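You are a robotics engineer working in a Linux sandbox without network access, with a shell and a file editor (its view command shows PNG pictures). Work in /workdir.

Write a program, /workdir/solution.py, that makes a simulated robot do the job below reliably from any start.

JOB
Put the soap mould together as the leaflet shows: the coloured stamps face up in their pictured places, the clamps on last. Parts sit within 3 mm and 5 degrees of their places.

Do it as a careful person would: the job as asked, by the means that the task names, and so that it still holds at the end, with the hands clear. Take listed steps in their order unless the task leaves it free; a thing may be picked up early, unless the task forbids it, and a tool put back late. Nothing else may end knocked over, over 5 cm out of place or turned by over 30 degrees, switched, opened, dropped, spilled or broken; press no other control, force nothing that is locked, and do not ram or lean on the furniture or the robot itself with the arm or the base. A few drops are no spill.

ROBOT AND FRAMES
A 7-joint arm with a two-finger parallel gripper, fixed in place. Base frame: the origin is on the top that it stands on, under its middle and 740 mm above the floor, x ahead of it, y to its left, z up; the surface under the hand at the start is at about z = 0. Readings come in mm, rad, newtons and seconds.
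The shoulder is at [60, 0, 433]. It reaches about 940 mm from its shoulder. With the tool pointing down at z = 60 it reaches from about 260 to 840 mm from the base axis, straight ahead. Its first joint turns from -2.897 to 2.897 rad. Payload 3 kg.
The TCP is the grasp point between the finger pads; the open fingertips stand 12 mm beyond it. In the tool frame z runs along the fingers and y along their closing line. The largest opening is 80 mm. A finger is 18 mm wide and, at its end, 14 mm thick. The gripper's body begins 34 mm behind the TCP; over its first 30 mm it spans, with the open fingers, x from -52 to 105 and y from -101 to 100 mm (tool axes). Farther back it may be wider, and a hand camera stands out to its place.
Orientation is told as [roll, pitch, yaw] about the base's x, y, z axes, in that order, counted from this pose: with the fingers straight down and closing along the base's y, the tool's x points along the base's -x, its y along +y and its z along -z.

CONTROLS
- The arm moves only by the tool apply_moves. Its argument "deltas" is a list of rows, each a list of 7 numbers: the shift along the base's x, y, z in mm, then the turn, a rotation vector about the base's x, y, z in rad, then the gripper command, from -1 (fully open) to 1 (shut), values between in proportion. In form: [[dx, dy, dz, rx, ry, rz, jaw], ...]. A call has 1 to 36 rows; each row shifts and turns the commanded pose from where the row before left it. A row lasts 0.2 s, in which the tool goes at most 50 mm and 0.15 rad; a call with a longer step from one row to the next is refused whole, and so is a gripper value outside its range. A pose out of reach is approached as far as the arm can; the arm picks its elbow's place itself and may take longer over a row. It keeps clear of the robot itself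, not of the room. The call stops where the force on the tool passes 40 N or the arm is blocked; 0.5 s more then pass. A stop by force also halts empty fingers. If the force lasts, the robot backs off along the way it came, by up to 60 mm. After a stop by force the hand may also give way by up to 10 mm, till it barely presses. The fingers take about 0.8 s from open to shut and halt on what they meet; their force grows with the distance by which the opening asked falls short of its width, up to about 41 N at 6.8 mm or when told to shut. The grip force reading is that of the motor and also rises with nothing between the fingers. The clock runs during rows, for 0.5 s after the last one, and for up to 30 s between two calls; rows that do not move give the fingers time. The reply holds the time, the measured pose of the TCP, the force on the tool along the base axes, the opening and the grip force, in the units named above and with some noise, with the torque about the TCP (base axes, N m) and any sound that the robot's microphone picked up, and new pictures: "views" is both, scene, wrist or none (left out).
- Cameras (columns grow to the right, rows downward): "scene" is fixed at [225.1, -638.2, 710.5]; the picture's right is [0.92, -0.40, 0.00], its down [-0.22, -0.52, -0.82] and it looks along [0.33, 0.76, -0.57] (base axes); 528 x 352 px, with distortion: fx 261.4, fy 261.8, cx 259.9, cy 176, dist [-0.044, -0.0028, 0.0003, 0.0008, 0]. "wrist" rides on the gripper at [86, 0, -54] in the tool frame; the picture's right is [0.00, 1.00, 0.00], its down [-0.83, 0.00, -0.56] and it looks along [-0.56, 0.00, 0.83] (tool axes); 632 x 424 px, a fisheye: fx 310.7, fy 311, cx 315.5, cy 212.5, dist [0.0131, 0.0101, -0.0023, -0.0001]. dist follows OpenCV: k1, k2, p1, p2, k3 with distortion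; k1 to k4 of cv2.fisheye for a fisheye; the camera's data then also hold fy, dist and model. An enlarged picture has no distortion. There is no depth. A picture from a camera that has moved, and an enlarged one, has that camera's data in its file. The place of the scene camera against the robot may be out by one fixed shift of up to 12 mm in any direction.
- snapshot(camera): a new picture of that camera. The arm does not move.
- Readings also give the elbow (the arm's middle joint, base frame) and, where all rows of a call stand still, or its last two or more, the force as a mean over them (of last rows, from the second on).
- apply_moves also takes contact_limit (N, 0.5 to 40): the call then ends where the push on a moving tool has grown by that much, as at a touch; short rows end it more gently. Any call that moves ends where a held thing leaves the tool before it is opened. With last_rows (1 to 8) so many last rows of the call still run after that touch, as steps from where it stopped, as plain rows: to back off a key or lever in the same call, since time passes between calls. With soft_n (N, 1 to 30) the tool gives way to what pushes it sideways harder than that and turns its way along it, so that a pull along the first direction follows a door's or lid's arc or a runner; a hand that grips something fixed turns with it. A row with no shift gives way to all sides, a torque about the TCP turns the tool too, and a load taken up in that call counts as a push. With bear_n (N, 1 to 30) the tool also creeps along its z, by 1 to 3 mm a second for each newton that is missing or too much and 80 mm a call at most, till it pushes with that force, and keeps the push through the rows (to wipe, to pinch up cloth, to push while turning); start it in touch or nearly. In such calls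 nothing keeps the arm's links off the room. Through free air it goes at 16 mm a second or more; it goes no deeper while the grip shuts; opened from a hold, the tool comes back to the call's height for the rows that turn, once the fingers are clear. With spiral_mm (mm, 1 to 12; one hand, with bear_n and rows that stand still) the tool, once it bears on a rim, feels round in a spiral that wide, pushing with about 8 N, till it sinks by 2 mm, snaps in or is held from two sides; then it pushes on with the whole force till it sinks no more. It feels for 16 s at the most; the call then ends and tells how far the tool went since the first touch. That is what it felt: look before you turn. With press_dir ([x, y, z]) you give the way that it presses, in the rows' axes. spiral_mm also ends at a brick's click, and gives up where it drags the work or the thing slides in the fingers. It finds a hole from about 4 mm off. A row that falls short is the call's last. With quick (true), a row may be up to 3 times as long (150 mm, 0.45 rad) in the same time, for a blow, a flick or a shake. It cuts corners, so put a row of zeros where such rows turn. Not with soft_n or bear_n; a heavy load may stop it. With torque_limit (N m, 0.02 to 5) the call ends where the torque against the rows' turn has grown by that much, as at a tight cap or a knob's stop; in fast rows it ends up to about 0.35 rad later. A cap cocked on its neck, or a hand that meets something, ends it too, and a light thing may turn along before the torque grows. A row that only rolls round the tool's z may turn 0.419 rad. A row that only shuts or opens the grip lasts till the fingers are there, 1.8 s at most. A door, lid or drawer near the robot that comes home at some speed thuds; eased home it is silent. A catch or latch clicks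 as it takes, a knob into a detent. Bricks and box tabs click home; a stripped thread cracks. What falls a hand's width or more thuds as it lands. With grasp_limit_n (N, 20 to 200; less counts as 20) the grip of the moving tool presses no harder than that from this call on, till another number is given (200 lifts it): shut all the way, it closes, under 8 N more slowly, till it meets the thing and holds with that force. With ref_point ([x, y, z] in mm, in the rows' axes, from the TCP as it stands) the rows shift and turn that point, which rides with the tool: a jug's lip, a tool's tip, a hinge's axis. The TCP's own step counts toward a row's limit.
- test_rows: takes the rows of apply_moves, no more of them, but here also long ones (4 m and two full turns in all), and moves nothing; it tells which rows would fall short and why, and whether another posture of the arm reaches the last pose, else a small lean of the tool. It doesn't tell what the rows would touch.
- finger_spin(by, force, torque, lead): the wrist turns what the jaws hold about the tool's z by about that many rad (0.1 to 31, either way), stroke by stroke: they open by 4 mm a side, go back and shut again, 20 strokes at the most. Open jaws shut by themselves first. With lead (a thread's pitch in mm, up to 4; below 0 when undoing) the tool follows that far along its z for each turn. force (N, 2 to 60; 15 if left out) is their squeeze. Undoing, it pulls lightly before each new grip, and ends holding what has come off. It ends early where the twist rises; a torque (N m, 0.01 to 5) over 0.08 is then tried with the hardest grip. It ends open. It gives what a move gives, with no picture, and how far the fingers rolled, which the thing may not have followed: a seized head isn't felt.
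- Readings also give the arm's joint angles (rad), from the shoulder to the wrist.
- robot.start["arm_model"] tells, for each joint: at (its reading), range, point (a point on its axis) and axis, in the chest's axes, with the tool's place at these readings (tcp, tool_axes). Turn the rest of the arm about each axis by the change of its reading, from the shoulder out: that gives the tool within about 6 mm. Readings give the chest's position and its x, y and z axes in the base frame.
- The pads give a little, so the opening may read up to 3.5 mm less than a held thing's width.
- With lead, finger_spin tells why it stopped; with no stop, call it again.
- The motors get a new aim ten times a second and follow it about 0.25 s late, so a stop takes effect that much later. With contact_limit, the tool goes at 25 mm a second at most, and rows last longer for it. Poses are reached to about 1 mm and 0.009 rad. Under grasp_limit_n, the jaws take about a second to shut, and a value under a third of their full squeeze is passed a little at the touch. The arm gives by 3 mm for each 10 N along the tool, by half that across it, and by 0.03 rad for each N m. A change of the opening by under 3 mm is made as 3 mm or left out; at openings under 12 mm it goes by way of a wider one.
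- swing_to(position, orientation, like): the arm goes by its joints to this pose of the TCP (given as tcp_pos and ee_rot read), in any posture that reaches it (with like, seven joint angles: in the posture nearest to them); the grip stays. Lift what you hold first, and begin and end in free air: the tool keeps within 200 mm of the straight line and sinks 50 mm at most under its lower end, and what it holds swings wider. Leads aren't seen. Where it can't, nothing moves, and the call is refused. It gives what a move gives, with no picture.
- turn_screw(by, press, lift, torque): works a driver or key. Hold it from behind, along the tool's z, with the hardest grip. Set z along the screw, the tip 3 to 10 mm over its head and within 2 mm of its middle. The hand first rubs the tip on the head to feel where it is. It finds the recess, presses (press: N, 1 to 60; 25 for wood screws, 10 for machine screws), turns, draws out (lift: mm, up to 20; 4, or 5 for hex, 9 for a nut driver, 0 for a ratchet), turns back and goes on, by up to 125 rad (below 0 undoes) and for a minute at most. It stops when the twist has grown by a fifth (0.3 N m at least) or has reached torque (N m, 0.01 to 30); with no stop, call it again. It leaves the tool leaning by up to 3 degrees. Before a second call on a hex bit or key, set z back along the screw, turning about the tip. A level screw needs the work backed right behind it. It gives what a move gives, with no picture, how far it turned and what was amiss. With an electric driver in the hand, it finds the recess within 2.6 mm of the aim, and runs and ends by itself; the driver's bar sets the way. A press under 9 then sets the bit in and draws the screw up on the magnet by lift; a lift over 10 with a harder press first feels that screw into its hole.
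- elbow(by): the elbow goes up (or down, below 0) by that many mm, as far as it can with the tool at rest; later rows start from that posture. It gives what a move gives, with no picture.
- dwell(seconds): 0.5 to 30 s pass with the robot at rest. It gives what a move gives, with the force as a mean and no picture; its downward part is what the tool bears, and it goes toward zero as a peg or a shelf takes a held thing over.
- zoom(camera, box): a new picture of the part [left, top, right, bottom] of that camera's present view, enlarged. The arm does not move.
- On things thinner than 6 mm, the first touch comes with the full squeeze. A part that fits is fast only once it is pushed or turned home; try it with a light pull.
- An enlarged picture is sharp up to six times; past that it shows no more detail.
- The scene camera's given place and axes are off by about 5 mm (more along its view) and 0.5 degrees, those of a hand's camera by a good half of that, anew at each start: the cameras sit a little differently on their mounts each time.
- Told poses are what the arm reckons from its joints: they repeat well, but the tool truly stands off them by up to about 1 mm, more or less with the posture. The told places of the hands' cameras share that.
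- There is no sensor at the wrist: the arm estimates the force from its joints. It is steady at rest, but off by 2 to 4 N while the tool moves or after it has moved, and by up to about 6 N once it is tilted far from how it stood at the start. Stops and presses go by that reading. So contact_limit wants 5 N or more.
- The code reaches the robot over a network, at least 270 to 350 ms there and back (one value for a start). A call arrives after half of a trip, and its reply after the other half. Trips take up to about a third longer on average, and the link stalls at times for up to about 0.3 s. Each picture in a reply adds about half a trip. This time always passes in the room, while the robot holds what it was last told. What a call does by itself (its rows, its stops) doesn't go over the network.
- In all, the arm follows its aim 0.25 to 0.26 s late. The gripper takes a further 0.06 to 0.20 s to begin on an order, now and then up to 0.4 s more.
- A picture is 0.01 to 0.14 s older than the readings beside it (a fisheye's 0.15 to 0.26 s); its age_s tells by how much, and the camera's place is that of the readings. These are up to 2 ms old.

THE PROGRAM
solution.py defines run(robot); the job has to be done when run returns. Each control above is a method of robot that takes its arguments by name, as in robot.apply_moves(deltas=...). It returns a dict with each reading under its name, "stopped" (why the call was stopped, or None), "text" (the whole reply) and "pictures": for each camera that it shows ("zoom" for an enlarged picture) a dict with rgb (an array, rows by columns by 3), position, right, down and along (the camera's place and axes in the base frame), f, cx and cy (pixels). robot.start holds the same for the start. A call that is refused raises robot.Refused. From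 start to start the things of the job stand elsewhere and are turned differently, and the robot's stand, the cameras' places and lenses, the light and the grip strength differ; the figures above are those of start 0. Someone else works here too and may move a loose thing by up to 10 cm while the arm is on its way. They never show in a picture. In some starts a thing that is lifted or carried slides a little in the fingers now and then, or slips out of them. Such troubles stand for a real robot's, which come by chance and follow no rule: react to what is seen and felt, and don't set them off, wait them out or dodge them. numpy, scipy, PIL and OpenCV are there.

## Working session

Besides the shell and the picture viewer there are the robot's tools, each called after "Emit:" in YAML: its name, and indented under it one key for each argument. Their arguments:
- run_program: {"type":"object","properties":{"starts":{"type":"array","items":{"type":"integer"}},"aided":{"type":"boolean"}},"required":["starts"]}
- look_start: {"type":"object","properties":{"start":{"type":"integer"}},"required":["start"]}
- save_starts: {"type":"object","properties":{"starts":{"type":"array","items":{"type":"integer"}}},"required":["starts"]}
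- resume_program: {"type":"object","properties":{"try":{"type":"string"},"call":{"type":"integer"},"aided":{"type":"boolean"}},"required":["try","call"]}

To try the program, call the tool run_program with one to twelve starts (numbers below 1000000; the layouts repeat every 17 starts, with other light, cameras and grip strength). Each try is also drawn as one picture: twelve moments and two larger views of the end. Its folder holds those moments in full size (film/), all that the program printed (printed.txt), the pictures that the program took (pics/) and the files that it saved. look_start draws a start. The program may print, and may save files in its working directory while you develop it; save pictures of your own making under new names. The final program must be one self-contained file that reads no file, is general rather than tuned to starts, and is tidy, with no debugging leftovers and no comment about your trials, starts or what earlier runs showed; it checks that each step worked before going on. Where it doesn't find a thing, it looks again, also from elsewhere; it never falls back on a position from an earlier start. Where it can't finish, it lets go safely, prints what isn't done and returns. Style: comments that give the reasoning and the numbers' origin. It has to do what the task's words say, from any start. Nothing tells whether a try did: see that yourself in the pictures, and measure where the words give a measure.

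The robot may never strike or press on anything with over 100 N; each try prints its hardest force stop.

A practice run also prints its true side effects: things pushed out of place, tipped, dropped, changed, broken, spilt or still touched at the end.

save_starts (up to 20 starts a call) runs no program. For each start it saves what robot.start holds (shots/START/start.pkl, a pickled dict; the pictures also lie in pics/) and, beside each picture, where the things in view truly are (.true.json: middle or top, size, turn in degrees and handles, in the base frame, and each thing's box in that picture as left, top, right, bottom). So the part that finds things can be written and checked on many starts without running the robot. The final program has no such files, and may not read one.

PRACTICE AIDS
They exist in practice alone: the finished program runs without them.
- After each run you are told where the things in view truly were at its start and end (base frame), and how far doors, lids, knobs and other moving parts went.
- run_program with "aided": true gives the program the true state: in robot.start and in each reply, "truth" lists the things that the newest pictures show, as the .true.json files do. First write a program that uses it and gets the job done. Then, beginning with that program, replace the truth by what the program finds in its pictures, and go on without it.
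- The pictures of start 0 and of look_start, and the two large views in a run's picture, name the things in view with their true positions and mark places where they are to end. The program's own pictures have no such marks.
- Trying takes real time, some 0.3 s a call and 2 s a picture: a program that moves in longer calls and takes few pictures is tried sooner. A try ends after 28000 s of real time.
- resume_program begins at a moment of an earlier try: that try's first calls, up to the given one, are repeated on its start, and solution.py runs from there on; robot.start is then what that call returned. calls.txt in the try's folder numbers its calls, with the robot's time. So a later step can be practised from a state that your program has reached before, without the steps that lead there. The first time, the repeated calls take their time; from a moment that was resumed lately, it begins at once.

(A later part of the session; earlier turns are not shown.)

```bash
cd /workdir && cat src/27_room.py; cat src/95_debug.py; cat tmp/inj.py
```

```text
# ---------------------------------------------------------------- the room

STAMP_COLOURS = ('pink', 'orange', 'yellow', 'green', 'purple', 'blue')
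# All that is on the table, in the order of the search: large and tall things first, since they hide the others.
# The kinds of one family look alike.
FAMILIES = ([(('leaflet',), None), (('base',), None), (('side', 'side', 'end', 'end'), None),
             (('long rest', 'short rest'), None), (('long divider', 'short divider', 'short divider'), None),
             (('clamp', 'clamp'), None)] + [(('stamp',), colour) for colour in STAMP_COLOURS])
COUNT = {kind: kinds.count(kind) for kinds, _ in FAMILIES for kind in kinds}
HALF_TURNS = [np.eye(3)] + [turn(axis, math.pi) for axis in range(3)]
# A true thing shows over half of its edges and a mean colour gain over 0.4; shadows and clutter show under 0.3 of the edges.
LEAST_EDGES, LEAST_GAIN = .36, .25
LEAST_MATCH = 27       # what a third of a stamp's top gives; less is glare, or a corner of something


def best_sketches(points, sketches, count):
    """Those that show the points largest."""
    def worth(sketch):
        _, distance, visible = sketch.find(apply(inverse(sketch.frame), points))
        return (visible / distance ** 2).sum()

    return sorted(filter(worth, sketches), key=worth, reverse=True)[:count]


def alike(thing, other):
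    """Whether two supposed things fill the same room, to within 3 mm."""
    corners, others = (apply(one.pose, one.shape.corners()) for one in (thing, other))
    return np.linalg.norm(corners[:, None] - others, axis=2).min(1).max() < 3


def turn_to_cuts(thing, views, others):
    """A silhouette is the same any way round; its notches and grooves, or its label, tell how a thing lies."""
    blockers = boxes_of(others)

    def label(frame, view):
        points = apply(frame, [(x, (LABEL[2] + LABEL[3]) / 2, 12) for x in range(LABEL[0], LABEL[1], 4)])
        return -likenesses(sample(view.log, view.project(points)), view.camera.table)['wood'].mean()

    def cuts(frame, view):
        triples, normals = thing.shape.openings
        triples, normals = apply(frame, triples), normals @ frame[:3, :3].T
        to_eye = view.eye - triples[:, 0]
        seen = view.shows((triples + normals[:, None]).reshape(-1, 3), blockers).reshape(-1, 3).all(1)
        weight = seen * np.maximum((unit(to_eye) * normals).sum(1) - .15, 0) * view.lens['f'] / np.linalg.norm(to_eye, axis=1)
        # An opening differs from the face on both of its sides; wood figure does so by under 0.15.
        values = sample(view.log, view.project(triples))
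        contrast = np.linalg.norm(values[:, 1:] - values[:, :1], axis=2).min(1)
        return weight @ (np.minimum(contrast, .6) - .15)

    frames = [thing.pose @ pose(rotation=half) for half in (HALF_TURNS if thing.kind in RIMS else HALF_TURNS[::3])]
    scores = [sum((label if thing.kind == 'base' else cuts)(frame, view) for view in views) for frame in frames]
    thing.pose = frames[np.argmax(scores)]
    if thing.kind == 'end' and thing.pose[2, 2] < 0:         # its two edges are alike, so the upper one counts as its top
        thing.pose = thing.pose @ pose(rotation=turn(1, math.pi))


def calibrate(base, views, others):
    """Finds how the camera truly sits, from views of the base with the hand turned in different ways.

    The mount is off by several mm, more than the base's edges lie apart.  So the base is first
    found in each view by itself, and the mount that makes those places agree starts the joint fit.
    """
    camera, corners, sightings = views[0].camera, base.shape.corners(), []
    for view in views:
        trials = [Thing('base', nudged(base.pose, [x, y, 0, 0, 0, 0])) for x, y in ((0, 0), (6, 6), (-6, 6), (6, -6), (-6, -6))]
        scores = [agreement(trial, fit([trial], [view], [Unknown(trial, 'local', [8, 8, 8, .01, .01, .01])], others, (10, 5, 2.5, 1.2)))
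                  for trial in trials]
        sightings.append((view.told, apply(inverse(view.frame) @ trials[np.argmax(scores)].pose, corners)))
    mount_sigma = np.array([3, 3, 4, .007, .007, .007])
    x0, y0, yaw0 = *base.pose[:2, 3], yaw_of(base.pose)

    def poses(values):
        x, y, yaw = values[6:]
        return nudged(np.eye(4), values[:6] * mount_sigma), pose((x0 + x, y0 + y, 12), turn(2, yaw0 + yaw * DEG))

    def misses(values):
        mount, place = poses(values)
        return np.r_[np.ravel([apply(told @ mount, seen) - apply(place, corners) for told, seen in sightings]), values[:6]]

    mount = Unknown(camera, 'offset', mount_sigma)
    camera.offset, base.pose = poses(least_squares(misses, np.zeros(9), loss='soft_l1').x)
    place = Unknown(base, 'local', [10, 10, .05, .0005, .0005, .02])
    errors = [Unknown(view, 'error', [.3, .3, .3, .0007, .0007, .0007]) for view in views]
    return agreement(base, fit([base], views, [mount, place] + errors, others, (2, 1.2, .8)))


class Room:
    """What is known of the table and the things on it."""

    def __init__(self):
        self.things = []
        self.outline = SHOULDER[:2] + 1100 * np.array([[-1, -1], [1, -1], [1, 1], [-1, 1]])
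        self.walls = Boxes()
        self.forgotten = []                      # a thing is often found again as it was
        self.random = np.random.default_rng(0)

    def all(self, kind, colour=None):
        return [thing for thing in self.things if (thing.kind, thing.colour) == (kind, colour)]

    def loose(self, kind, colour=None):
        return [thing for thing in self.all(kind, colour) if thing.carrier is None]

    def without(self, *things):
        return [thing for thing in self.things if thing not in things]

    def parts_in(self, hull):
        """The loose parts that are supposed to be in this space."""
        return [thing for thing in self.things if thing.kind in RIMS and not thing.carrier and thing.hull.gap(hull, 0) < -3]

    def lacks(self, kinds, colour):
        return any(len(self.all(kind, colour)) < COUNT[kind] for kind in kinds)

    def sketch(self, views):
        sketches = [Sketch(view) for view in views]
        for sketch in sketches:
            sketch.draw(self.outline, self.things)
        return sketches

    def find_table(self, views):
        sketches = self.sketch(views)
        lattice = Lattice(sketches, self.outline.min(0), self.outline.max(0), [0])
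        top, spots = lattice.mean([sketch.like['table'] for sketch in sketches], .05)[..., 0] > .4, lattice.points[:, :, 0, :2]
        count, labels = cv2.connectedComponents(cv2.morphologyEx(np.uint8(top), cv2.MORPH_OPEN, np.ones((5, 5))))
        near = np.linalg.norm(spots - SHOULDER[:2], axis=-1) < 330
        # The things on it may cut it into several patches; those of other furniture do not come so near.
        cells = np.bincount(labels[near & top], minlength=count) * (np.arange(count) > 0)
        ours = (cells > cells.max() / 12)[labels]
        # Its far corners are out of sight, but it is a rectangle.
        self.outline = cv2.convexHull(cv2.boxPoints(cv2.minAreaRect(spots[ours])))[:, 0].astype(float)
        # A robot needs some 600 mm round it; any edge that is further off may have a wall just behind it.
        for a, b in zip(self.outline, np.roll(self.outline, -1, 0)):
            frame = pose([*(a + b) / 2, 0], turn(2, math.atan2(*(b - a)[::-1])))
            if apply(inverse(frame), SHOULDER)[1] > 590:
                reach = np.linalg.norm(b - a) / 2
                self.walls += Boxes.spanning((-reach, reach, -200, -15, -100, 1500)).at(frame)

    def review(self, views):
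        """Fits the loose things that the views show well, and returns those that they contradict."""
        sketches, gone = self.sketch(views), []
        for thing in [thing for thing in self.things if thing.carrier is None and thing.kind not in ('base', 'leaflet')]:
            owned = [(sketch.owner == id(thing)) & (sketch.depth < 450) for sketch in sketches]
            area = sum(((sketch.depth[part] / sketch.FOCUS) ** 2).sum() for sketch, part in zip(sketches, owned))
            if area > .4 * thing.shape.size.prod() / thing.shape.size.min():
                colour, table = (np.concatenate([values[part] for values, part in zip(maps, owned)]).mean()
                                 for maps in zip(*((sketch.agreed, sketch.like['table']) for sketch in sketches)))
                # Shade takes the colour of wood and white away; their edges then have to be all the clearer.
                least = LEAST_EDGES if colour > .35 else .55 if table < .5 and not thing.colour else None
                if not least or refine(thing, views, self.without(thing), (7, 3.5, 1.5)) < least:
                    gone.append(thing)
        return gone

    def scan(self, views, middle, reach, families=FAMILIES, focus=np.inf):
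        """Adds the missing things that the views show within reach of a point; those within the focus come first."""
        sketches = self.sketch(views)
        lattice = Lattice(sketches, np.maximum(middle[:2] - reach, self.outline.min(0)),
                          np.minimum(middle[:2] + reach, self.outline.max(0)))
        spots = lattice.points[:, :, 0, :2]
        nearness = 1 / (1 + ((spots - middle[:2]) ** 2).sum(-1) / focus ** 2)
        for kinds, colour in families:
            untried, size = inside(self.outline, spots) > 5, SHAPES[kinds[0]].size
            for _ in range(len(kinds) + 4):
                if not self.lacks(kinds, colour):
                    break
                gains = {sketch: sketch.gain(colour or MATERIAL_OF[kinds[0]]) for sketch in sketches}
                volume = lattice.mean([gain.mean(1) for gain in gains.values()], .3)
                worth = untried * cv2.GaussianBlur(np.maximum(volume.max(2), 0), (0, 0), np.median(size) / 4 / lattice.PITCH)
                worth *= (worth > .08) * nearness
                if not worth.any():
                    break
                distance = np.linalg.norm(spots - spots[np.unravel_index(worth.argmax(), worth.shape)], axis=-1)
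                volume *= (distance < size.max() / 3 + 10)[..., None]
                seeds = lattice.points[volume > .6 * volume.max()]
                chosen = best_sketches(seeds, sketches, 6)
                thing = self._identify(kinds, colour, seeds, chosen, [gains[sketch] for sketch in chosen])
                if thing and self._admit(thing):
                    for sketch in sketches:
                        sketch.draw(self.outline, self.things)
                else:
                    untried &= distance > size.max() / 3 + 10

    def _suggestions(self, kind, spot):
        """Poses near the spot with a part standing in the middle of a rest's slot: either may point to the other."""
        for other in self.things:
            if np.linalg.norm(other.pose[:2, 3] - spot) < 220:
                part, rest = (other.kind, kind) if kind in SLOTS else (kind, other.kind)
                size, level = SHAPES[part].size, pose((*other.pose[:2, 3], 0), turn(2, yaw_of(other.pose)))
                for y in [y for y, thickness in SLOTS[rest] if thickness == size[1]] if REST_OF.get(part) == rest else ():
                    if kind == part:
                        yield level @ pose((0, y, SLOT_FLOOR + size[2] / 2))
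                    else:
                        yield from (level @ pose(rotation=half) @ pose((0, -y, 10)) for half in HALF_TURNS[::3])

    def _identify(self, kinds, colour, seeds, sketches, gains):
        """The thing that explains the seeds best, by its silhouette and then by its edges, or None."""
        def silhouette(thing):
            return np.ravel(silhouette_gain(thing.shape, thing.pose[None, :3, :3], thing.pose[None, :3, 3], sketches, gains))

        # Things mostly lie level, and often stand in the slots; the other poses have to do better to be believed.
        trials = [(1.1, Thing(kind, frame)) for kind in sorted(set(kinds)) for frame in self._suggestions(kind, seeds[:, :2].mean(0))]
        trials += [(1.05, Thing(thing.kind, thing.pose, colour, thing.free)) for thing in self.forgotten
                   if thing.kind in kinds and thing.colour == colour]
        trials += [(1 - .06 * aloft - .05 * aslant, Thing(kind, frame, colour, bool(aloft)))
                   for kind in sorted(set(kinds)) for frame, aloft, aslant in hunt(kind, seeds, sketches, gains, self.random)]
        matches = np.array([trust * match(*silhouette(thing)) for trust, thing in trials])
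        tried, best = [], (0, None, None)
        for k in np.argsort(-matches):
            trust, thing = trials[k]
            least = LEAST_MATCH * (.6 if trust > 1 else 1)        # a glimpse will do for what is expected there
            if matches[k] < max(.8 * matches.max(), least) or any(alike(thing, other) for other in tried):
                continue
            tried.append(Thing(thing.kind, thing.pose, colour))
            views = [sketch.view for sketch in best_sketches(apply(thing.pose, thing.shape.corners()), sketches, 3)]
            doubt = max(4, thing.shape.size.max() / 40)
            edges = refine(thing, views, self.things, (2 * doubt, doubt, doubt / 2, doubt / 4))
            gain, area = silhouette(thing)
            thing.score, worth = trust * edges * gain / (area + 1), trust * edges * match(gain, area)
            if len(self.all(thing.kind, colour)) >= COUNT[thing.kind]:
                worth *= .85                     # there are enough of this kind already
            VERBOSE > 1 and LOG('    ', thing.name, trust, f'{matches[k]:.0f} {match(gain, area):.0f} {gain / (area + 1):.2f} e {edges:.2f}', thing.pose[:3, 3], thing.pose[2, :3])
            if edges > LEAST_EDGES and gain > LEAST_GAIN * area and worth > best[0] and thing.hull.gap(ROBOT, 0) > -3:
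                best = worth, thing, views
        _, thing, views = best
        VERBOSE and LOG('  ?', kinds[0], seeds.mean(0).round(), len(seeds), f'{matches.max():.0f}', thing and (thing.name, thing.pose[:3, 3].round(), round(float(thing.score), 2)))
        if thing and thing.kind not in ('stamp', 'leaflet'):
            turn_to_cuts(thing, views, self.things)
            refine(thing, views, self.things, (2, 1))
        return thing

    def _admit(self, thing):
        """Takes the thing in, if it is better borne out than the loose ones that it overlaps or that have its name."""
        rivals = [other for other in self.things if thing.boxes.gap(other.boxes, 0) < -4]
        namesakes = [other for other in self.all(thing.kind, thing.colour) if other not in rivals]
        if len(namesakes) >= COUNT[thing.kind]:
            rivals.append(min(namesakes, key=lambda other: other.score))
        if any(other.score >= thing.score for other in rivals):
            return False
        self.things = self.without(*rivals) + [thing]
        return True


np.set_printoptions(precision=1,suppress=True,linewidth=170)
_L=[]; VERBOSE=0
def LOG(*a):
    _L.append(' '.join(str(x) for x in a)); open('log.txt','a').write(_L[-1]+'\n')
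_print=print
def print(*a):
    LOG('!!',*a); _print(str(' '.join(map(str,a)))[:110])
def TW(a,b): return twist_between(a,b)*[1,1,1,57.3,57.3,57.3]
_N=[0]
def SAVE(view,probes,k=1.5):
    im=cv2.resize(view.rgb,None,fx=k,fy=k,interpolation=cv2.INTER_CUBIC)
    for p in probes:
        if p.view is view:
            for q,a in zip(view.project(apply(p.thing.pose,p.points)),p.agreed):
                cv2.circle(im,tuple(int(round(((x+.5)*k-.5)*8)) for x in q),8,(0,255,0) if a>.25 else (255,0,0),-1,cv2.LINE_AA,3)
    _N[0]+=1; cv2.imwrite(f'm{_N[0]}.jpg',im[...,::-1]); _L and open('log.txt','a').write(f'[m{_N[0]}]')
import pickle
_D=[0]
def DUMP(tag,a,*views):
    T=a.room.things; _D[0]+=1
    pickle.dump(dict(tag=tag,things=[(t.kind,t.colour,t.pose,None if t.carrier is None else 'base' if t.carrier is a.base else 'arm') for t in T],
        places=[T.index(p.part) if p.part in T else -1 for p in a.places],offset=a.camera.offset,table=a.camera.table,pose=a.arm.pose,aim=a.arm.aim,way=a.way and vars(a.way),width=a.arm.width,
        joints=a.arm.joints,grip=a.grip and dict(vars(a.grip)),outline=a.room.outline,walls=vars(a.room.walls),start={k:v for k,v in a.robot.start.items() if k!='pictures'},mount=a.planner.mount,
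        views=[({**v.lens,'rgb':cv2.imencode('.png',v.rgb)[1]},vars(v.screen)) for v in views]),open(f'd{_D[0]}.pkl','wb'))
    open('log.txt','a').write(f'[d{_D[0]}]')
_T=[None]
def NOTE(r):
    if r.get('truth') and r.get('pictures'): _T[0]=r['truth']
    if 'thud' in r.get('text','') or r.get('sound'): LOG('  SOUND',r.get('sound'),r['t'])
    if r.get('stopped') and 'as much as was asked' not in r['stopped']: LOG('  STOP',r['stopped'][:90],np.array(r['tcp_pos']))
    return r
def TRUE(a,part):
    c=[t for t in _T[0] or [] if part.name.split()[0] in t['name'].replace('mould ','').replace('dark ','') or part.kind in t['name'] and not part.colour]
    if c:
        t=min(c,key=lambda t:np.linalg.norm(t['centre']-part.pose[:3,3])); d=(t['centre']-part.pose[:3,3])@part.pose[:3,:3]
        LOG('    true-est',d,f"tilt {t.get('tilt',0)} est {np.degrees(np.arccos(min(1,abs(part.pose[2,2])))):.1f}")
# practice only: drops held parts at random moments, the way real slips happen
class Dropper(Assembler):
    def __init__(self,robot):
        super().__init__(robot)
        self.dice=np.random.default_rng(int(robot.start['pictures']['wrist']['rgb'].sum())%100000); self.when=None; self.drops={}
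    def pick(self,plan):
        super().pick(plan); k=plan.part.kind
        p={'stamp':.22,'side':.3,'end':.3,'long divider':.4,'short divider':.3,'clamp':.35}[k]
        self.when=self.dice.choice(['lift','lift','carry','over']) if self.drops.get(k,0)<(2 if k=='stamp' else 1) and self.dice.random()<p else None
    def drop(self,tilt):
        arm=self.arm; self.when=None; k=self.held.kind; self.drops[k]=self.drops.get(k,0)+1; home=arm.aim
        if tilt: arm.move(home@pose(rotation=turn(1,self.dice.uniform(-tilt,tilt)*DEG)@turn(0,self.dice.uniform(-tilt,tilt)*DEG/2)))
        LOG('  INJECT',self.held.name,self.held.pose[:3,3])
        arm.set_opening(self.grip.width+8); arm.set_opening(self.grip.width+8)
        arm.move(shifted(home,[0,0,0 if tilt else 30])); arm.set_opening(0); self.check()
    def withdraw(self):
        if self.held and self.way and self.when=='lift':
            w=self.way; self.check(self.arm.move(w.poses[1],step=9)); f=self.dice.random()
            self.check(self.arm.move(pose(w.poses[1][:3,3]*(1-f)+f*w.poses[2][:3,3],w.poses[1][:3,:3]))); self.drop(0)
        super().withdraw()
    def travel(self,target,joints):
        if self.held and self.when=='carry': self.withdraw(); self.drop(12 if self.held.kind!='stamp' else 35)
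        super().travel(target,joints)
        if self.held and self.when=='over': self.drop(8 if self.held.kind!='stamp' else 30)
def run(robot):
    a=Dropper(robot)
    try: done=a.assemble()
    finally: a.release()
    print('OK' if done else 'Not done: '+', '.join(p.name for p in a.places if not p.part))
```

```bash
cd /workdir && sed -n 68,112p runs/047_start1014/log.txt | cut -c1-200; tail -60 runs/047_start1014/calls.txt | cut -c1-220
```

```text
[d26]  gone end [ 358.4 -356.6   23. ]
[d27]  gone end [ 359.2 -357.7   22.9]
[d28]  gone short divider [452.5 -91.1  23.4]
  gone end [ 364.8 -337.6   33.2]
  inspect 0.83 [630.3 -49.5   4.5] up [-0. -0.  1.] [ 0.3 -0.3  0.1 -0.1  0.2  0. ]
    true-est [-0.7  0.4  1.5] tilt 0 est 0.0
  plan 3.9 aside [ 0.   0.  11.5] lean 0 bite 6
[d29]  near 0.89 [ 0.3 -0.3 -0.5 -0.1 -0.   0. ]
  width 55.1
[d30]  held 0.89 [-0.  -0.3  0.7  0.4 -0.3  0. ]
    true-est [0.6 0.3 0.6] tilt 0 est 0.2
  STOP stopped in row 10: the force on the tool passed its limit at 56 N (the readings are from a [ 359.  -355.7   61.9]
!! yellow stamp: stopped in row 10: the force on the tool passed its limit at 56 N (the readings are from after the stop); the commanded pose is now the measured one
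[d31]  held 0.87 [ 0.4  0.  -0.4 -0.9  0.2  0.1]
    true-est [0.3 0.7 0.9] tilt 0 est 0.9
  STOP stopped in row 10: the force on the tool passed its limit at 48 N (the readings are from a [ 359.2 -356.6   61.5]
!! yellow stamp: stopped in row 10: the force on the tool passed its limit at 48 N (the readings are from after the stop); the commanded pose is now the measured one
[d32]  held 0.88 [-0.2 -0.2  0.6  0.3 -0.2 -0.1]
    true-est [-0.   0.2  0.2] tilt 0 est 0.3
!! yellow stamp: the arm fell short
!! yellow stamp: the arm fell short
[d33]  held 0.79 [-0.3  0.3  0.8 -1.1  0.6  0.2]
    true-est [-0.4  1.3  0.3] tilt 1 est 1.3
!! yellow stamp: the arm fell short
!! yellow stamp: the arm fell short
[d34]  held 0.76 [-0.9  0.6  1.6 -0.7 -0.1  0.1]
    true-est [-0.4  0.9  1.1] tilt 0 est 0.8
!! yellow stamp: the arm fell short
!! yellow stamp: the arm fell short
[d35]  held 0.79 [ 1.  -0.5  1.2 -0.7 -0.1  0.1]
    true-est [-0.7  1.3  1.3] tilt 0 est 0.9
!! yellow stamp: the arm fell short
!! yellow stamp: the arm fell short
[d36]  held 0.79 [-0.3 -0.3  0.6 -0.2  0.1  0.1]
    true-est [-0.9  0.1  0.8] tilt 1 est 0.3
!! yellow stamp: the arm fell short
!! yellow stamp: the arm fell short
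[d37]  held 0.88 [ 0.4 -0.2  0.9  1.  -0.2 -0.2]
    true-est [0.4 0.9 0.8] tilt 1 est 1.2
  STOP stopped in row 11: the force on the tool passed its limit at 72 N (the readings are from a [ 359.6 -356.2   57.7]
!! yellow stamp: stopped in row 11: the force on the tool passed its limit at 72 N (the readings are from after the stop); the commanded pose is now the measured one
!! yellow stamp: there is nowhere to put the yellow stamp
!! yellow stamp: there is nowhere to put the yellow stamp
!! freeing the hand: there is nowhere to put the yellow stamp
!! freeing the hand: there is nowhere to put the yellow stamp
165 329.6 s apply_moves
166 331.6 s apply_moves
167 333.9 s swing_to
168 334.2 s snapshot
169 336.9 s swing_to
170 337.2 s snapshot
171 341.8 s swing_to
172 342.1 s snapshot
173 344.9 s swing_to
174 345.2 s snapshot
175 351.2 s swing_to
176 351.5 s snapshot
177 353.9 s swing_to
178 356.1 s swing_to
179 356.4 s snapshot
180 361.6 s zoom
181 363.4 s swing_to
182 366.2 s apply_moves
183 366.5 s snapshot
184 368.6 s apply_moves
185 370.4 s apply_moves
186 372.1 s apply_moves
187 373.7 s apply_moves
188 375.8 s apply_moves
189 381.1 s swing_to
190 381.4 s snapshot
191 384.5 s apply_moves
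192 386.5 s apply_moves
193 393.9 s swing_to
194 394.3 s snapshot
195 397.4 s apply_moves
196 399.2 s apply_moves
197 406.6 s swing_to
198 406.9 s snapshot
199 410.0 s apply_moves
200 411.8 s apply_moves
201 417.1 s swing_to
202 417.4 s snapshot
203 420.4 s apply_moves
204 422.3 s apply_moves
205 423.4 s swing_to
206 423.8 s snapshot
207 426.8 s apply_moves
208 428.6 s apply_moves
209 429.7 s swing_to
210 430.0 s snapshot
211 433.3 s apply_moves
212 435.1 s apply_moves
213 438.1 s swing_to
214 438.4 s snapshot
215 441.6 s apply_moves
216 443.5 s apply_moves
217 446.7 s swing_to
218 447.0 s snapshot
219 450.3 s apply_moves
220 452.2 s apply_moves
221 461.4 s apply_moves
222 465.1 s apply_moves
223 466.9 s apply_moves
224 472.4 s apply_moves
```

```bash
cd /workdir && cat src/15_parts.py | sed -n 1,176p; cat tmp/dev.py | head -70; cat tmp/sd.py
```

```text
# ---------------------------------------------------------------- the parts
# Sizes were measured in enlarged pictures.  A part's x runs along its length,
# and its z is up when it sits in the mould.

THROUGH = (-999, 999)
THIN = 8.0                 # the dividers are thinner than this, all else is thicker
PLAY = 0.4                 # every groove is this much wider than its part, on each side
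MOULD_Y = 3.5              # the mould's middle lies behind the base's, away from the label
COLUMN, ROW = 56.0, 38.0   # pockets stand at x = 0 and +-COLUMN, y = +-ROW
SIDE_Y, END_X, CLAMP_X = 80.0, 88.0, 109.0
POCKET_DEPTH, GROOVE_DEPTH = 3.0, 8.0
SIDE_NOTCH, CLAMP_NOTCH = 10.0, 12.0


def slot(middle, width):
    return middle - width / 2 - PLAY, middle + width / 2 + PLAY


def rectangle(x0, x1, y0, y1, z):
    corners = [(x0, y0, z), (x1, y0, z), (x1, y1, z), (x0, y1, z)]
    return list(zip(corners, corners[1:] + corners[:1]))


def rest_shape(kind, length):
    return Shape((100, length, 20), [THROUGH + slot(y, w) + (SLOT_FLOOR - 10, 99) for y, w in SLOTS[kind]], 0.8)


# The rests' slots run along x: (y, thickness of the part that fits).
SLOTS = {'long rest': ((-96, 12), (-48, 12), (0, 4), (48, 12), (96, 12)),
         'short rest': ((-63, 4), (-21, 4), (21, 12), (63, 12))}
SLOT_FLOOR, SLOT_DEPTH = 6.0, 14.0
REST_OF = {'side': 'long rest', 'clamp': 'long rest', 'long divider': 'long rest', 'end': 'short rest', 'short divider': 'short rest'}
LABEL = (-50, 50, -104.5, -91.5)
SHAPES = {
    'base': Shape((280, 217, 24),
                  [slot(x, 36.4) + slot(MOULD_Y + y, 56.4) + (12 - POCKET_DEPTH, 99)
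                   for x in (-COLUMN, 0, COLUMN) for y in (-ROW, ROW)]
                  + [slot(0, 254) + slot(MOULD_Y + y, 12) + (12 - GROOVE_DEPTH, 99) for y in (-SIDE_Y, SIDE_Y)],
                  0.0, rectangle(*LABEL, 12)),
    'stamp': Shape((56, 36, 11), (), 0.5),      # +x points to the top of its motif
    # The grooves of sides and ends are in the +y face, which looks into the mould.
    'side': Shape((254, 12, 54),
                  [slot(s * END_X, 12) + (1 - PLAY, 99) + THROUGH for s in (-1, 1)]
                  + [slot(s * COLUMN / 2, 4) + (2 - PLAY, 99) + THROUGH for s in (-1, 1)]
                  + [slot(s * CLAMP_X, 12) + THROUGH + (27 - SIDE_NOTCH, 99) for s in (-1, 1)], 0.8),
    'end': Shape((158, 12, 46), [slot(0, 4) + (2 - PLAY, 99) + THROUGH], 0.8),
    'long divider': Shape((172, 4, 46), [slot(s * COLUMN / 2, 4) + THROUGH + (-PLAY, 99) for s in (-1, 1)], 0.8),
    'short divider': Shape((156, 4, 46), [slot(0, 4) + THROUGH + (-99, PLAY)], 0.8),
    'clamp': Shape((208, 12, 28), [slot(s * SIDE_Y, 12) + THROUGH + (-99, CLAMP_NOTCH - 14) for s in (-1, 1)], 0.8),
    'long rest': rest_shape('long rest', 228),
    'short rest': rest_shape('short rest', 162),
    'leaflet': Shape((420, 1, 303)),
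}
# The leaflet's sheet against the middle of its foot line: it leans back by 31 degrees.
LEAFLET_LEAN = pose((0, 78, 131), turn(0, -31 * DEG))
# Its prop comes down 193 mm behind that line; the room between the two is drawn filled.
SHAPES['leaflet'].boxes += Boxes.spanning((-215, 215, 50, 200, 0, 75), (-215, 215, 120, 200, 0, 190)).at(inverse(LEAFLET_LEAN))
MATERIAL_OF = {'base': 'wood', 'side': 'wood', 'end': 'wood', 'clamp': 'dark', 'long divider': 'white',
               'short divider': 'white', 'long rest': 'rest', 'short rest': 'rest', 'leaflet': 'white'}


class Thing:
    """Something in the room whose pose is known or supposed.  It may ride on the base or the arm."""

    def __init__(self, kind, frame, colour=None, free=False):
        self.kind, self.colour = kind, colour
        self.free = free                         # whether it is not known to stand on the table or in a slot
        self.carrier, self.local = None, frame
        self.shape = SHAPES[kind]
        self.material = colour or MATERIAL_OF[kind]
        self.score = 1.0                         # how well the pictures bear it out

    @property
    def pose(self):
        return self.local if self.carrier is None else self.carrier.pose @ self.local

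    @pose.setter
    def pose(self, frame):
        self.local = frame if self.carrier is None else inverse(self.carrier.pose) @ frame

    def ride(self, carrier):
        frame, self.carrier = self.pose, carrier
        self.pose = frame

    @property
    def name(self):
        return f'{self.colour} {self.kind}' if self.colour else self.kind

    @property
    def boxes(self):
        return self.shape.boxes.at(self.pose)

    @property
    def hull(self):
        return self.shape.hull.at(self.pose)


def boxes_of(things):
    return sum((thing.boxes for thing in things), Boxes())


# For each kind: the heights over its seat at which it passes a rim, and the height at which it is let go to slide home.
# A side sticks once it is tipped by 6 degrees.  An end or divider would tip it so if it were held 1 mm off
# under 3 mm up, or if it fell askew from over 8 mm.  Under 5 mm the fingers round a clamp would meet the mould's end.
RIMS = {'stamp': ((POCKET_DEPTH,), -.5), 'side': ((GROOVE_DEPTH,), .5), 'end': ((46,), 6), 'long divider': ((46,), 6),
        'short divider': ((46, 23), 6), 'clamp': ((SIDE_NOTCH + CLAMP_NOTCH, CLAMP_NOTCH), 5)}
WAYS_UP = (turn(1, -math.pi / 2), turn(0, math.pi / 2), np.eye(3))      # these bring a part's x, y or z upward
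# Three motifs have a top: it is raised at these points (x, +-y) and flat at those opposite.
# The rose, the daisy and the waves look the same either way round.
MOTIF_MARKS = {'yellow': ((-7, 9), (-9, 8), (-11, 7.5)),        # the pear's belly
               'green': ((19, 2), (20, 2), (21, 1.8)),          # the sprig's top leaf
               'purple': ((12, 4), (15.5, 4), (19, 4))}         # the lavender's upper blossoms


class Place:
    """Where a part fits into a holder, with the seats (in the holder's frame) that it may take there."""

    def __init__(self, holder, kind, seats, colour=None, rims=None):
        self.holder, self.kind, self.seats, self.colour = holder, kind, seats, colour
        self.rims, self.drop = rims or RIMS[kind]
        self.name = f'{colour} {kind}' if colour else kind
        self.part = None
        self.eased = False                       # whether a part was set down for it, to get a better grip
        self.tried = None                        # the target at which a part is, or may be
        self.nudges = 0                          # how often a part was righted here


def leaflet_steps(base):
    """The places in the leaflet's order, step by step.  Seen from the label, +x is right and +y is back."""
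    def place(kind, x, y, bottom, yaws, colour=None):
        seats = [pose((x, MOULD_Y + y, 12 + bottom + SHAPES[kind].size[2] / 2), turn(2, yaw * DEG)) for yaw in yaws]
        if kind == 'end':                        # its groove runs right through, so either edge may be up
            seats.append(seats[0] @ pose(rotation=turn(1, math.pi)))
        return Place(base, kind, seats, colour)

    stamps = [[place('stamp', x, y, -POCKET_DEPTH, [90] if colour in MOTIF_MARKS else [90, -90], colour)
               for x, colour in zip((-COLUMN, 0, COLUMN), colours)]
              for y, colours in ((ROW, ('pink', 'orange', 'yellow')), (-ROW, ('green', 'purple', 'blue')))]
    return stamps + [
        [place('side', 0, s * SIDE_Y, -GROOVE_DEPTH, [90 + s * 90]) for s in (1, -1)],
        [place('end', s * END_X, 0, 0, [s * 90]) for s in (-1, 1)],
        [place('long divider', 0, 0, 0, [0, 180])],
        [place('short divider', s * COLUMN / 2, 0, 0, [90, -90]) for s in (-1, 1)],
        [place('clamp', s * CLAMP_X, 0, 46 - SIDE_NOTCH - CLAMP_NOTCH, [90, -90]) for s in (-1, 1)]]


# ---------------------------------------------------------------- the hand
# Outline in the tool frame (z along the fingers), from the data sheet and
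# from enlarged scene pictures of the hand.

CAMERA_BOX = Boxes([93, 0, -66], turn(1, -34.2 * DEG), [14.5, 15, 14.5])
HAND_BODY = (Boxes.spanning((-21, 21, -101, 101, -48, -34), (-32, 32, -104, 104, -128, -48),
                            (-55, -29, -19, 19, -86, -46), (-46, 46, -94, 46, -200, -113), (-45, 45, -45, 45, -295, -200))
             + Boxes([56, 0, -83], turn(1, -23 * DEG), [28, 8, 7]))


def finger_boxes(opening):
    """Pads (18 x 15 mm) and the outward cranks above them."""
    y = opening / 2
    return Boxes.spanning(*[(-x, x, s * (y + y0), s * (y + y1), z0, z1) for s in (-1, 1)
                            for x, y0, y1, z0, z1 in ((9, 0, 15, -7, 12), (9.5, 6, 21, -16, -7),
                                                      (10.5, 10, 27, -34, -16))])


def column(x, radius, bottom, top):
    """Six crossed boxes make a round column on the x axis."""
    return Boxes([[x, 0, (bottom + top) / 2]] * 6, [turn(2, k * 30 * DEG) for k in range(6)],
                 [[radius, radius * math.tan(15 * DEG), (top - bottom) / 2]] * 6)


PLATE = (-200, 146, -130, 215)             # it carries the robot, and overhangs the table from 64 mm up
UNDER_PLATE = Boxes.spanning(PLATE + THROUGH)
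# The plate with its pole and its pedestal, and the robot's foot, as wide as the arm keeps off it.
ROBOT = (Boxes.spanning(PLATE + (64, 100), (-195, -135, 142, 202, 100, 1000))
         + column(0, 110, -20, 64) + column(60, 91, 100, 440))

import glob,json,sys,time,pickle,os
exec(compile(''.join(open(f).read() for f in sorted(glob.glob('/workdir/src/*.py'))),'/workdir/tmp/all.py','exec'))
open('/workdir/tmp/all.py','w').write(''.join(open(f).read() for f in sorted(glob.glob('/workdir/src/*.py'))))
print=_print; LOG=print
np.set_printoptions(precision=2,suppress=True,linewidth=170)
def loadpic(path):
    path=path.replace('.png','')
    d=json.load(open(path+'.json')); d={k:(np.array(v) if isinstance(v,list) else v) for k,v in d.items()}
    d['rgb']=cv2.imread(path+'.png')[...,::-1].copy(); return d
def draw(view,probes,k=1):
    im=cv2.resize(view.rgb,None,fx=k,fy=k,interpolation=cv2.INTER_CUBIC)
    for p in probes:
        if p.view is view:
            for q,a in zip(view.project(apply(p.thing.pose,p.points)),p.agreed):
                cv2.circle(im,tuple(int(round(((x+.5)*k-.5)*8)) for x in q),8,(0,255,0) if a>.25 else (255,0,0),-1,cv2.LINE_AA,3)
    return im
def savemont(ims,cols,path='/workdir/tmp/a.png'):
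    H=max(a.shape[0] for a in ims); W=max(a.shape[1] for a in ims)
    ims=[cv2.copyMakeBorder(a,0,H-a.shape[0],0,W-a.shape[1],0) for a in ims]
    while len(ims)%cols: ims.append(ims[0]*0)
    cv2.imwrite(path,np.vstack([np.hstack(ims[i:i+cols]) for i in range(0,len(ims),cols)])[...,::-1])
def show(T): return f'{T[:3,3]} rpy {np.degrees(Rotation.from_matrix(T[:3,:3]).as_euler("xyz"))}'
CT=pose([86,0,-54],np.array([[0,1,0],[-.8272,0,-.5619],[-.5619,0,.8272]]).T)
def mkview(f,cam,w=80):
    v=View(loadpic(f),cam); v.screen=(finger_boxes(w).grown(2)+HAND_BODY).at(v.told@inverse(CT)); return v
def dims(things,views,U,others=(),reach=1.8,pix=False):
    "joint linear solve for plane offsets (symmetric in x)"
    probes=[]
    for t in things:
        bl=boxes_of(o for o in (*things,*others) if o is not t)
        probes+=[p for p in (EdgeProbe(t,v,bl,reach) for v in views) if p.count]
    idx={id(u.owner):6*n for n,u in enumerate(U)}; N=6*len(U); keys={}; ent=[]; r0=0; rows=[]
    for p in probes:
        w=apply(p.thing.pose,p.points); b=np.zeros((p.count,N)); v=p.view
        for o,f,s in((p.thing,p.thing.pose,1),(v.camera,v.frame,-1),(v,v.told@v.error,-1)):
            if id(o) in idx: b[:,idx[id(o)]:idx[id(o)]+6]=s*p.jacobian(f,w)
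        rows.append(b); sl=p.slope@p.thing.pose[:3,:3]; E=p.thing.shape.edge_ends[p.edge]
        for i in range(p.count):
            for k in range(3):
                if E[i,0,k]==E[i,1,k]:
                    c=E[i,0,k]; sg=np.sign(c) if k==0 else 1
                    ent.append((r0+i,keys.setdefault((p.thing.kind,'xyz'[k],round(c*sg,2)),len(keys)),sl[i,k]*sg))
            if pix and v.lens.get('model'):
                for k in range(2): ent.append((r0+i,keys.setdefault(('pix','uv'[k],0),len(keys)),p.normal[i,k]))
        r0+=p.count
    J=np.zeros((r0,N+len(keys))); J[:,:N]=np.concatenate(rows)
    for r,c,v in ent: J[r,N+c]+=v
    off,st=(np.concatenate(x) for x in zip(*(p.peaks() for p in probes)))
    sc=np.concatenate([p.scale for p in probes]); sh=np.concatenate([p.share for p in probes]); nz=np.hypot(.35,.12*sc)
    K=np.r_[np.concatenate([u.sigma for u in U])**-2.,np.ones(len(keys))*2]; x=np.zeros(J.shape[1])
    dr=np.r_[np.concatenate([twist_between(u.prior,u.value) for u in U]),np.zeros(len(keys))]
    for g in np.geomspace(reach/1.5,.15,15):
        bel=st*np.exp(-.5*((off-(J@x)[:,None])/np.hypot(g*sc,nz)[:,None])**2); b=bel.argmax(1)[:,None]
        w=np.take_along_axis(bel,b,1)[:,0]*sh/nz**2; tg=np.take_along_axis(off,b,1)[:,0]
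        x=np.linalg.solve(J.T@(w[:,None]*J)+np.diag(K),J.T@(w*tg)-K*dr)
    last=None
    for k in sorted(keys):
        if k[:2]!=last: print('\n',*k[:2],end=': '); last=k[:2]
        print(f'{k[2]}>{k[2]+x[N+keys[k]]:.2f}',end=' ')
    print()
    return x[:N].reshape(-1,6)
def survey(n):
    out,tr,st=pickle.load(open(sorted(glob.glob(f'/workdir/runs/*_start{n}/survey.pkl'))[0],'rb'))
    cam=Camera(); vs=[]
    for o in out:
        v=View(o,cam); v.screen=(finger_boxes(80).grown(3)+HAND_BODY).at(v.told@inverse(CT)); vs.append(v)
    return vs,tr,st
def survey2(n):
    out,tr,st=pickle.load(open(sorted(glob.glob(f'/workdir/runs/*_start{n}/survey2.pkl'))[-1],'rb'))
    cam=Camera(); vs=[]
# sd.py run d1 d2 ... : show the dumps with the model's edges (as stored), k=scale
exec(open('/workdir/tmp/dev.py').read())
ims=[]; k=float(os.environ.get('K',1.25))
for d in sys.argv[2:]:
    a,vs=restore(f'runs/{sys.argv[1]}/d{d}'); v=vs[int(os.environ.get('V',0))]
    im=cv2.resize(v.rgb,None,fx=k,fy=k,interpolation=cv2.INTER_CUBIC)
    if not os.environ.get('RAW'):
      for t in a.room.things:
        p=EdgeProbe(t,v,boxes_of(a.room.without(t)),1)
        if p.count:
            for q in p.pixels: cv2.circle(im,tuple(int(round(((x+.5)*k-.5)*8)) for x in q),8,(0,255,0) if t is a.held else (0,0,255),-1,cv2.LINE_AA,3)
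    cv2.putText(im,f'{d} {a.tag}',(3,14),0,.5,(255,255,0),1); ims.append(im)
savemont(ims,min(len(ims),int(os.environ.get('C',2))))
```

```bash
cd /workdir && for s in 1005 1010 1011; do echo == $s; grep -n "INJECT\|!!" runs/047_start$s/log.txt | cut -c1-150 | uniq | head -24; done
```

```text
== 1005
49:  INJECT yellow stamp [288.8 -58.8 107.8]
51:!! yellow stamp: the yellow stamp slipped out
79:!! green stamp: the green stamp slipped out
203:  INJECT end [ 397.5 -153.8  127.3]
205:!! end: the end slipped out
208:!! end: the end cannot be reached
211:!! end: the end cannot be reached
214:!! end: the end cannot be reached
217:!! end: the end cannot be reached
220:!! end: the end cannot be reached
223:!! end: the end cannot be reached
226:!! end: the end cannot be reached
229:!! end: the end cannot be reached
232:!! end: the end cannot be reached
235:!! end: the end cannot be reached
238:!! end: the end cannot be reached
241:!! end: the end cannot be reached
244:!! end: the end cannot be reached
247:!! end: the end cannot be reached
250:!! end: the end cannot be reached
251:!! Not done: end, long divider, short divider, short divider, clamp, clamp
== 1010
111:  INJECT blue stamp [198.1 -80.1  72. ]
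112:!! blue stamp: the blue stamp slipped out
118:  INJECT blue stamp [ 244.5 -109.1  138.6]
120:!! blue stamp: the blue stamp slipped out
150:  INJECT side [722.1 156.4 156. ]
151:!! side: the side slipped out
179:!! side: the side cannot be reached
182:!! side: the side cannot be reached
185:!! side: the side cannot be reached
188:!! side: the side cannot be reached
191:!! side: the side cannot be reached
194:!! side: the side cannot be reached
197:!! side: the side cannot be reached
200:!! side: the side cannot be reached
203:!! side: the side cannot be reached
206:!! side: the side cannot be reached
209:!! side: the side cannot be reached
212:!! side: the side cannot be reached
215:!! side: the side cannot be reached
218:!! side: the side cannot be reached
221:!! side: the side cannot be reached
222:!! Not done: side, end, end, long divider, short divider, short divider, clamp, clamp
== 1011
25:  INJECT orange stamp [ 437.4 -211.   163.9]
27:!! orange stamp: the orange stamp slipped out
69:!! orange stamp: the orange stamp slipped out
75:  INJECT orange stamp [  61.1 -459.6  164.7]
77:!! orange stamp: the orange stamp slipped out
152:!! purple stamp: the purple stamp slipped out
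240:  INJECT end [ 314.  -430.   158.3]
242:!! end: the end slipped out
349:[d124]!! short divider: the short divider is not where it was
357:!! short divider: the short divider slipped out
360:!! short divider: the short divider cannot be reached
390:!! short divider: the short divider slipped out
391:[d141][d142]!! short divider: the short divider is not where it was
394:!! short divider: the short divider cannot be reached
402:!! short divider: the short divider slipped out
459:  INJECT clamp [508.  327.5 159.1]
461:!! clamp: the clamp slipped out
595:!! Not done: clamp
```

```bash
cd /workdir && sed -n 203,208p runs/047_start1005/log.txt | cut -c1-170; sed -n 150,180p runs/047_start1010/log.txt | cut -c1-170;  sed -n 459,490p runs/047_start1011/log.txt | cut -c1-170; sed -n 345,410p runs/047_start1011/log.txt | cut -c1-170
```

```text
  INJECT end [ 397.5 -153.8  127.3]
  SOUND None 708.1
!! end: the end slipped out
[d72][d73]  inspect 0.76 [ 389.8 -167.2    6.1] up [0. 1. 0.] [  0.5  -0.2   0.2   1.2 179.7   7.2]
    true-est [ 0.6 -0.1  0.6] tilt 90 est 89.7
!! end: the end cannot be reached
  INJECT side [722.1 156.4 156. ]
!! side: the side slipped out
[d56][d57]  inspect 0.72 [701.6 198.2  33.4] up [0. 0. 1.] [ 0.1 -0.1 -0.1  0.1  0.1 -0.1]
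    true-est [-0.3  0.4 -0.4] tilt 0 est 0.1
  plan 1.8 seat [-20.   0.  19.] lean 0 bite 20
[d58]  near 0.82 [ 0.3  0.2 -0.2 -0.  -0.  -0. ]
  width 12.0
[d59]  held 0.74 [-0.2 -0.1 -0.1 -0.  -0.1  0.2]
    true-est [-0.3  0.3  0.1] tilt 0 est 0.2
[m29]  locate 0.80 0 0 [-0.5  0.1 -0.4  0.   0.3 -0. ]
[d60]  held 0.85 [-0.3  0.2  0.3  0.3  0.1 -0.1]
    true-est [-0.1 -0.7 -0.3] tilt 0 est 0.5
[m30]  try (0.8, 0, 0) above 14.9/inf beside 0.5 [ 0.3 -0.1 14.8  0.4 -0.  -0.1] None [-1.3, -0.3, -0.1]
[d61]  held 0.85 [ 0.1 -0.1 -0.3 -0.  -0.2  0. ]
    true-est [-0.3 -0.1 -0.4] tilt 0 est 0.2
[m31]  try (0.8, 0, 0) above 0.7/4.2 beside 0.4 [-0.2 -0.   0.7 -0.1  0.   0.2] None [-1.6, -1.6, 0.2]
[d62][m32]  sight side 0.81 0.6 
side t=684
[d63]  inspect 0.67 [734.7 119.   17.6] up [-0.   0.9 -0.4] [-0.1  0.1  0.4 -0.6  0.2  0. ]
    true-est [-0.2 -0.1  1.2] tilt 117 est 63.8
[d64]  inspect 0.52 [654.2 282.   20.6] up [0. 0. 1.] [-0.  -0.1  0.2 -0.6 -0.2  0.1]
    true-est [ 0.7  0.7 -0.6] tilt 0 est 0.1
  borrow clamp 4.2 [-35.   0.  21.] [ 256.5 -421.4   14. ]
[d65]  near 0.68 [-0.1 -0.4 -0.3  0.  -0.  -0.5]
  width 11.1
[d66]  held 0.89 [0.1 0.5 0.1 0.5 0.3 0.2]
    true-est [-0.3 -0.7  0.2] tilt 1 est 0.7
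[d67]  inspect 0.67 [734.6 118.9  17.5] up [-0.   0.9 -0.4] [-0.3  0.6 -1.  -0.2 -0.3 -0.4]
    true-est [-0.1  0.   1.1] tilt 117 est 63.6
!! side: the side cannot be reached
[d68]  inspect 0.68 [735.6 119.5  16.5] up [ 0.   0.9 -0.4] [ 1.2 -0.9  0.5 -0.1  0.2  0.3]
  INJECT clamp [508.  327.5 159.1]
  SOUND None 1851.6
!! clamp: the clamp slipped out
[d168][d169]  inspect 0.37 [620.6 185.7  19.8] up [0.1 0.  1. ] [ -2.8   0.2   0.    2.1  -1.7 179.1]
    true-est [-3.6 -0.6 -0.6] tilt 3 est 3.3
  plan 3.2 seat [36.   0.  17.4] lean 7 bite 10
[d170]  near 0.51 [ 1.   0.2  1.1 -0.   0.5  0.1]
  width 11.3
[d171]  held 0.51 [-1.3  0.6 -0.4 -0.1 -0.2 -0.6]
  held again 0.67 [-4.3  0.1 -4.6 -0.4 -4.6 -0. ]
    true-est [ 0.7 -0.1 -0.2] tilt 5 est 4.8
[m80]  locate 0.74 0 0 [ 0.3 -0.4  0.3 -0.1 -0.3  0.2]
[d172]  held 0.73 [ 0.5 -0.1 -0.5  0.  -0.1 -0. ]
    true-est [ 1.   0.  -0.4] tilt 0 est 0.3
[m81]  try (0.8, 0, 0) above 28.6/inf beside 0.6 [ 0.3 -0.4 28.5 -0.1 -0.1 -0. ] None [-0.4, -1.1, 1.4]
[d173]  held 0.75 [ 0.5  0.  -0.1  0.1  0.1 -0.1]
    true-est [-0.1 -0.2  0.2] tilt 0 est 0.4
[m82]  try (0.8, 0, 0) above 15.0/18.2 beside 0.5 [-0.   0.1 14.9 -0.3  0.1 -0.3] None [0.1, -0.6, 1.1]
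[d174]  held 0.74 [-0.2 -0.3 -1.1 -0.  -0.8  0.2]
    true-est [0.9 0.4 1.9] tilt 0 est 0.7
[m83]  try (0.8, 0, 0) above 5.4/8.5 beside 1.2 [-0.9 -0.6  4.  -0.1 -0.8  0.2] None [2.1, 0.0, 0.7]
[d175][m84]  sight clamp 0.75 0.6 
clamp t=1923
[d176]  inspect 0.64 [507.4 321.    6.1] up [ 0. -1.  0.] [-0.   0.3  0.4 -0.1  0.  -0. ]
    true-est [-0.4  0.1 -0.1] tilt 90 est 89.9
  plan 6.3 aside [ 13.  -10.9   0. ] lean 30 bite 10
[d177]  near 0.81 [-0.  -0.2 -0.4  0.  -0.1  0. ]
  width 27.2
[d178]  held 0.67 [-0.   0.4 -0.3 -0.4  0.1  0. ]
  held again 0.69 [ 0.6  0.4 -0.1 -0.6  0.2  0. ]
    true-est [-0.2  0.3 -0.3] tilt 90 est 89.6
[d179]  inspect 0.58 [417.1 299.8 104.2] up [ 1.  0. -0.] [ 0.2  0.1 -0.4  0.4 -0.  -0. ]
    true-est [-0.1 -0.6  0.1] tilt 0 est 0.4
[m62]  try (0.8, 0, 0) above 6.3/10.0 beside 1.1 [ 0.8  0.5  6.   0.1 -0.2 -0.1] None [0.2, -0.2, 0.9]
[d123][m63]  sight short divider 0.93 0.8 
short divider t=1350
[d124]!! short divider: the short divider is not where it was
[d125][d126][d127][d128]  inspect 0.52 [ 222.7 -345.1   28.8] up [ 0. -0.  1.] [ 0.2  0.4  5.2 -2.9 -0.2 -0.2]
    true-est [0.4 0.8 0.2] tilt 3 est 2.9
  plan 1.8 seat [-20.   0.  15.] lean 3 bite 20
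[d129]  near 0.86 [ 0.2  0.1  0.1 -0.2  0.1  0. ]
  width 4.0
  SOUND None 1421.7
  STOP the held thing left the tool; the commanded pose is now the measured one [ 318.  -269.1  175.1]
!! short divider: the short divider slipped out
[d130][d131]  inspect 0.75 [ 333.5 -273.1    1.7] up [-0. -1. -0.] [  -0.3   -0.    -0.1   -0.2    1.1 -179.8]
    true-est [ 0.4 -0.3  0.4] tilt 90 est 89.8
!! short divider: the short divider cannot be reached
[d132]  inspect 0.72 [ 333.4 -272.9    2.3] up [ 0.  1. -0.] [  -0.2   -0.6    0.1   -0.1   -0.7 -179.9]
    true-est [-0.5 -0.3  0.2] tilt 90 est 89.4
  plan 11.1 aside [ 7.9 13.2  0. ] lean 20 bite 3.2
[d133]  near 0.87 [ 0.5 -0.6 -0.6 -0.2  0.1 -0.1]
  width 44.8
  refused 7 [-0.8  0.2  0.   2.5 -0.1  0.7 -3.2] [ 0.8  0.5 -0.3  2.3 -1.9  0.9 -0.3] [ 327.3 -268.5  175.6] [619.7 119.4 195.1]
[d134]  held 0.72 [-0.3 -0.1 -0.4 -0.   0.1 -0. ]
    true-est [-0.6  0.4 -0.1] tilt 90 est 90.0
[m64]  locate 0.83 0 0 [ 0.2  0.1 -0.4 -0.   0.  -0.1]
[d135]  held 0.79 [ 0.2 -0.2  0.  -0.3  0.  -0.1]
    true-est [-0.3  0.7  0.4] tilt 90 est 90.0
[m65]  try (0.8, 0, 0) above 20.6/inf beside 0.9 [-20.6   0.7  -0.4  -0.3   0.   -0. ] None [0.0, -0.4, 1.0]
[d136]  held 0.76 [-0.6  0.2 -0.3  0.1  0.  -0.3]
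    true-est [-0.1 -0.   0.6] tilt 90 est 90.0
[m66]  try (0.8, 0, 0) above 6.8/10.2 beside 0.3 [-6.8  0.6  0.1  0.1 -0.  -0.3] None [-1.4, -0.7, 0.5]
[d137]  held 0.77 [-0.  -0.   0.1  0.   0.   0. ]
    true-est [-0.6 -0.   0.5] tilt 90 est 90.0
[m67]  try (0.8, 0, 0) above 0.3/4.5 beside 0.4 [-0.3  0.5  0.3  0.2  0.  -0.3] None [-0.2, -0.7, 1.1]
[d138]  inspect 0.50 [626.1 115.7  86.4] up [1.  0.1 0. ] [ -2.3   5.6   0.1  -1.7   0.3 176.7]
    true-est [-2.4 -0.4  0.2] tilt 90 est 88.9
  plan 5.1 aside [ 3.9  0.  18. ] lean 49 bite 20
[d139]  near 0.55 [ 0.7  0.6  0.5 -0.5 -0.3  0.5]
  width 4.0
[d140]  held 0.64 [-4.   0.1  0.   0.   0.3  0.1]
  held again 0.77 [-4.7  0.1  0.2  0.  -0.3  0.1]
    true-est [ 1.   1.  -0.7] tilt 1 est 0.3
  width 4.0
  SOUND None 1564.6
  STOP the held thing left the tool; the commanded pose is now the measured one [ 158.3 -455.   173.3]
!! short divider: the short divider slipped out
[d141][d142]!! short divider: the short divider is not where it was
[d143][d144][d145][d146]  inspect 0.83 [ 179.7 -510.8    1.9] up [ 0.  1. -0.] [ 0.6  1.8  0.5  0.7 -0.5  1.1]
    true-est [-0.3  0.1  0.3] tilt 90 est 89.5
!! short divider: the short divider cannot be reached
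[d147]  inspect 0.73 [ 180.  -510.9    2.1] up [ 0.  1. -0.] [-0.2  0.2  0.3  0.  -0.1  0.1]
    true-est [-0.1 -0.1  0. ] tilt 90 est 89.5
  plan 11.6 aside [22.1 13.2  0. ] lean 20 bite 3.2
[d148]  near 0.85 [-0.8 -0.3 -0.  -0.4  0.  -0.4]
  width 44.8
  SOUND None 1646.6
  STOP stopped in row 6: the held thing left the tool; the commanded pose is now the measured one [ 173.7 -489.4  175.1]
!! short divider: the short divider slipped out
[d149][d150]  inspect 0.79 [ 178.1 -446.     1.9] up [-0.  1.  0.] [ 0.2  0.2  0.1  0.   0.1 -0.1]
    true-est [-0.   0.1  0.1] tilt 90 est 90.0
  plan 9.2 aside [ 3.  13.7  0. ] lean 30 bite 3.2
[d151]  near 0.86 [-0.3  0.3  0.  -0.   0.1 -0.1]
  width 44.8
[d152]  held 0.79 [ 0.1 -0.4 -0.9 -0.1 -0.1  0.2]
    true-est [ 0.5 -0.5  0.3] tilt 90 est 90.0
[m68]  locate 0.78 0 0 [-0.  -0.  -0.7  0.1 -0.   0. ]
```

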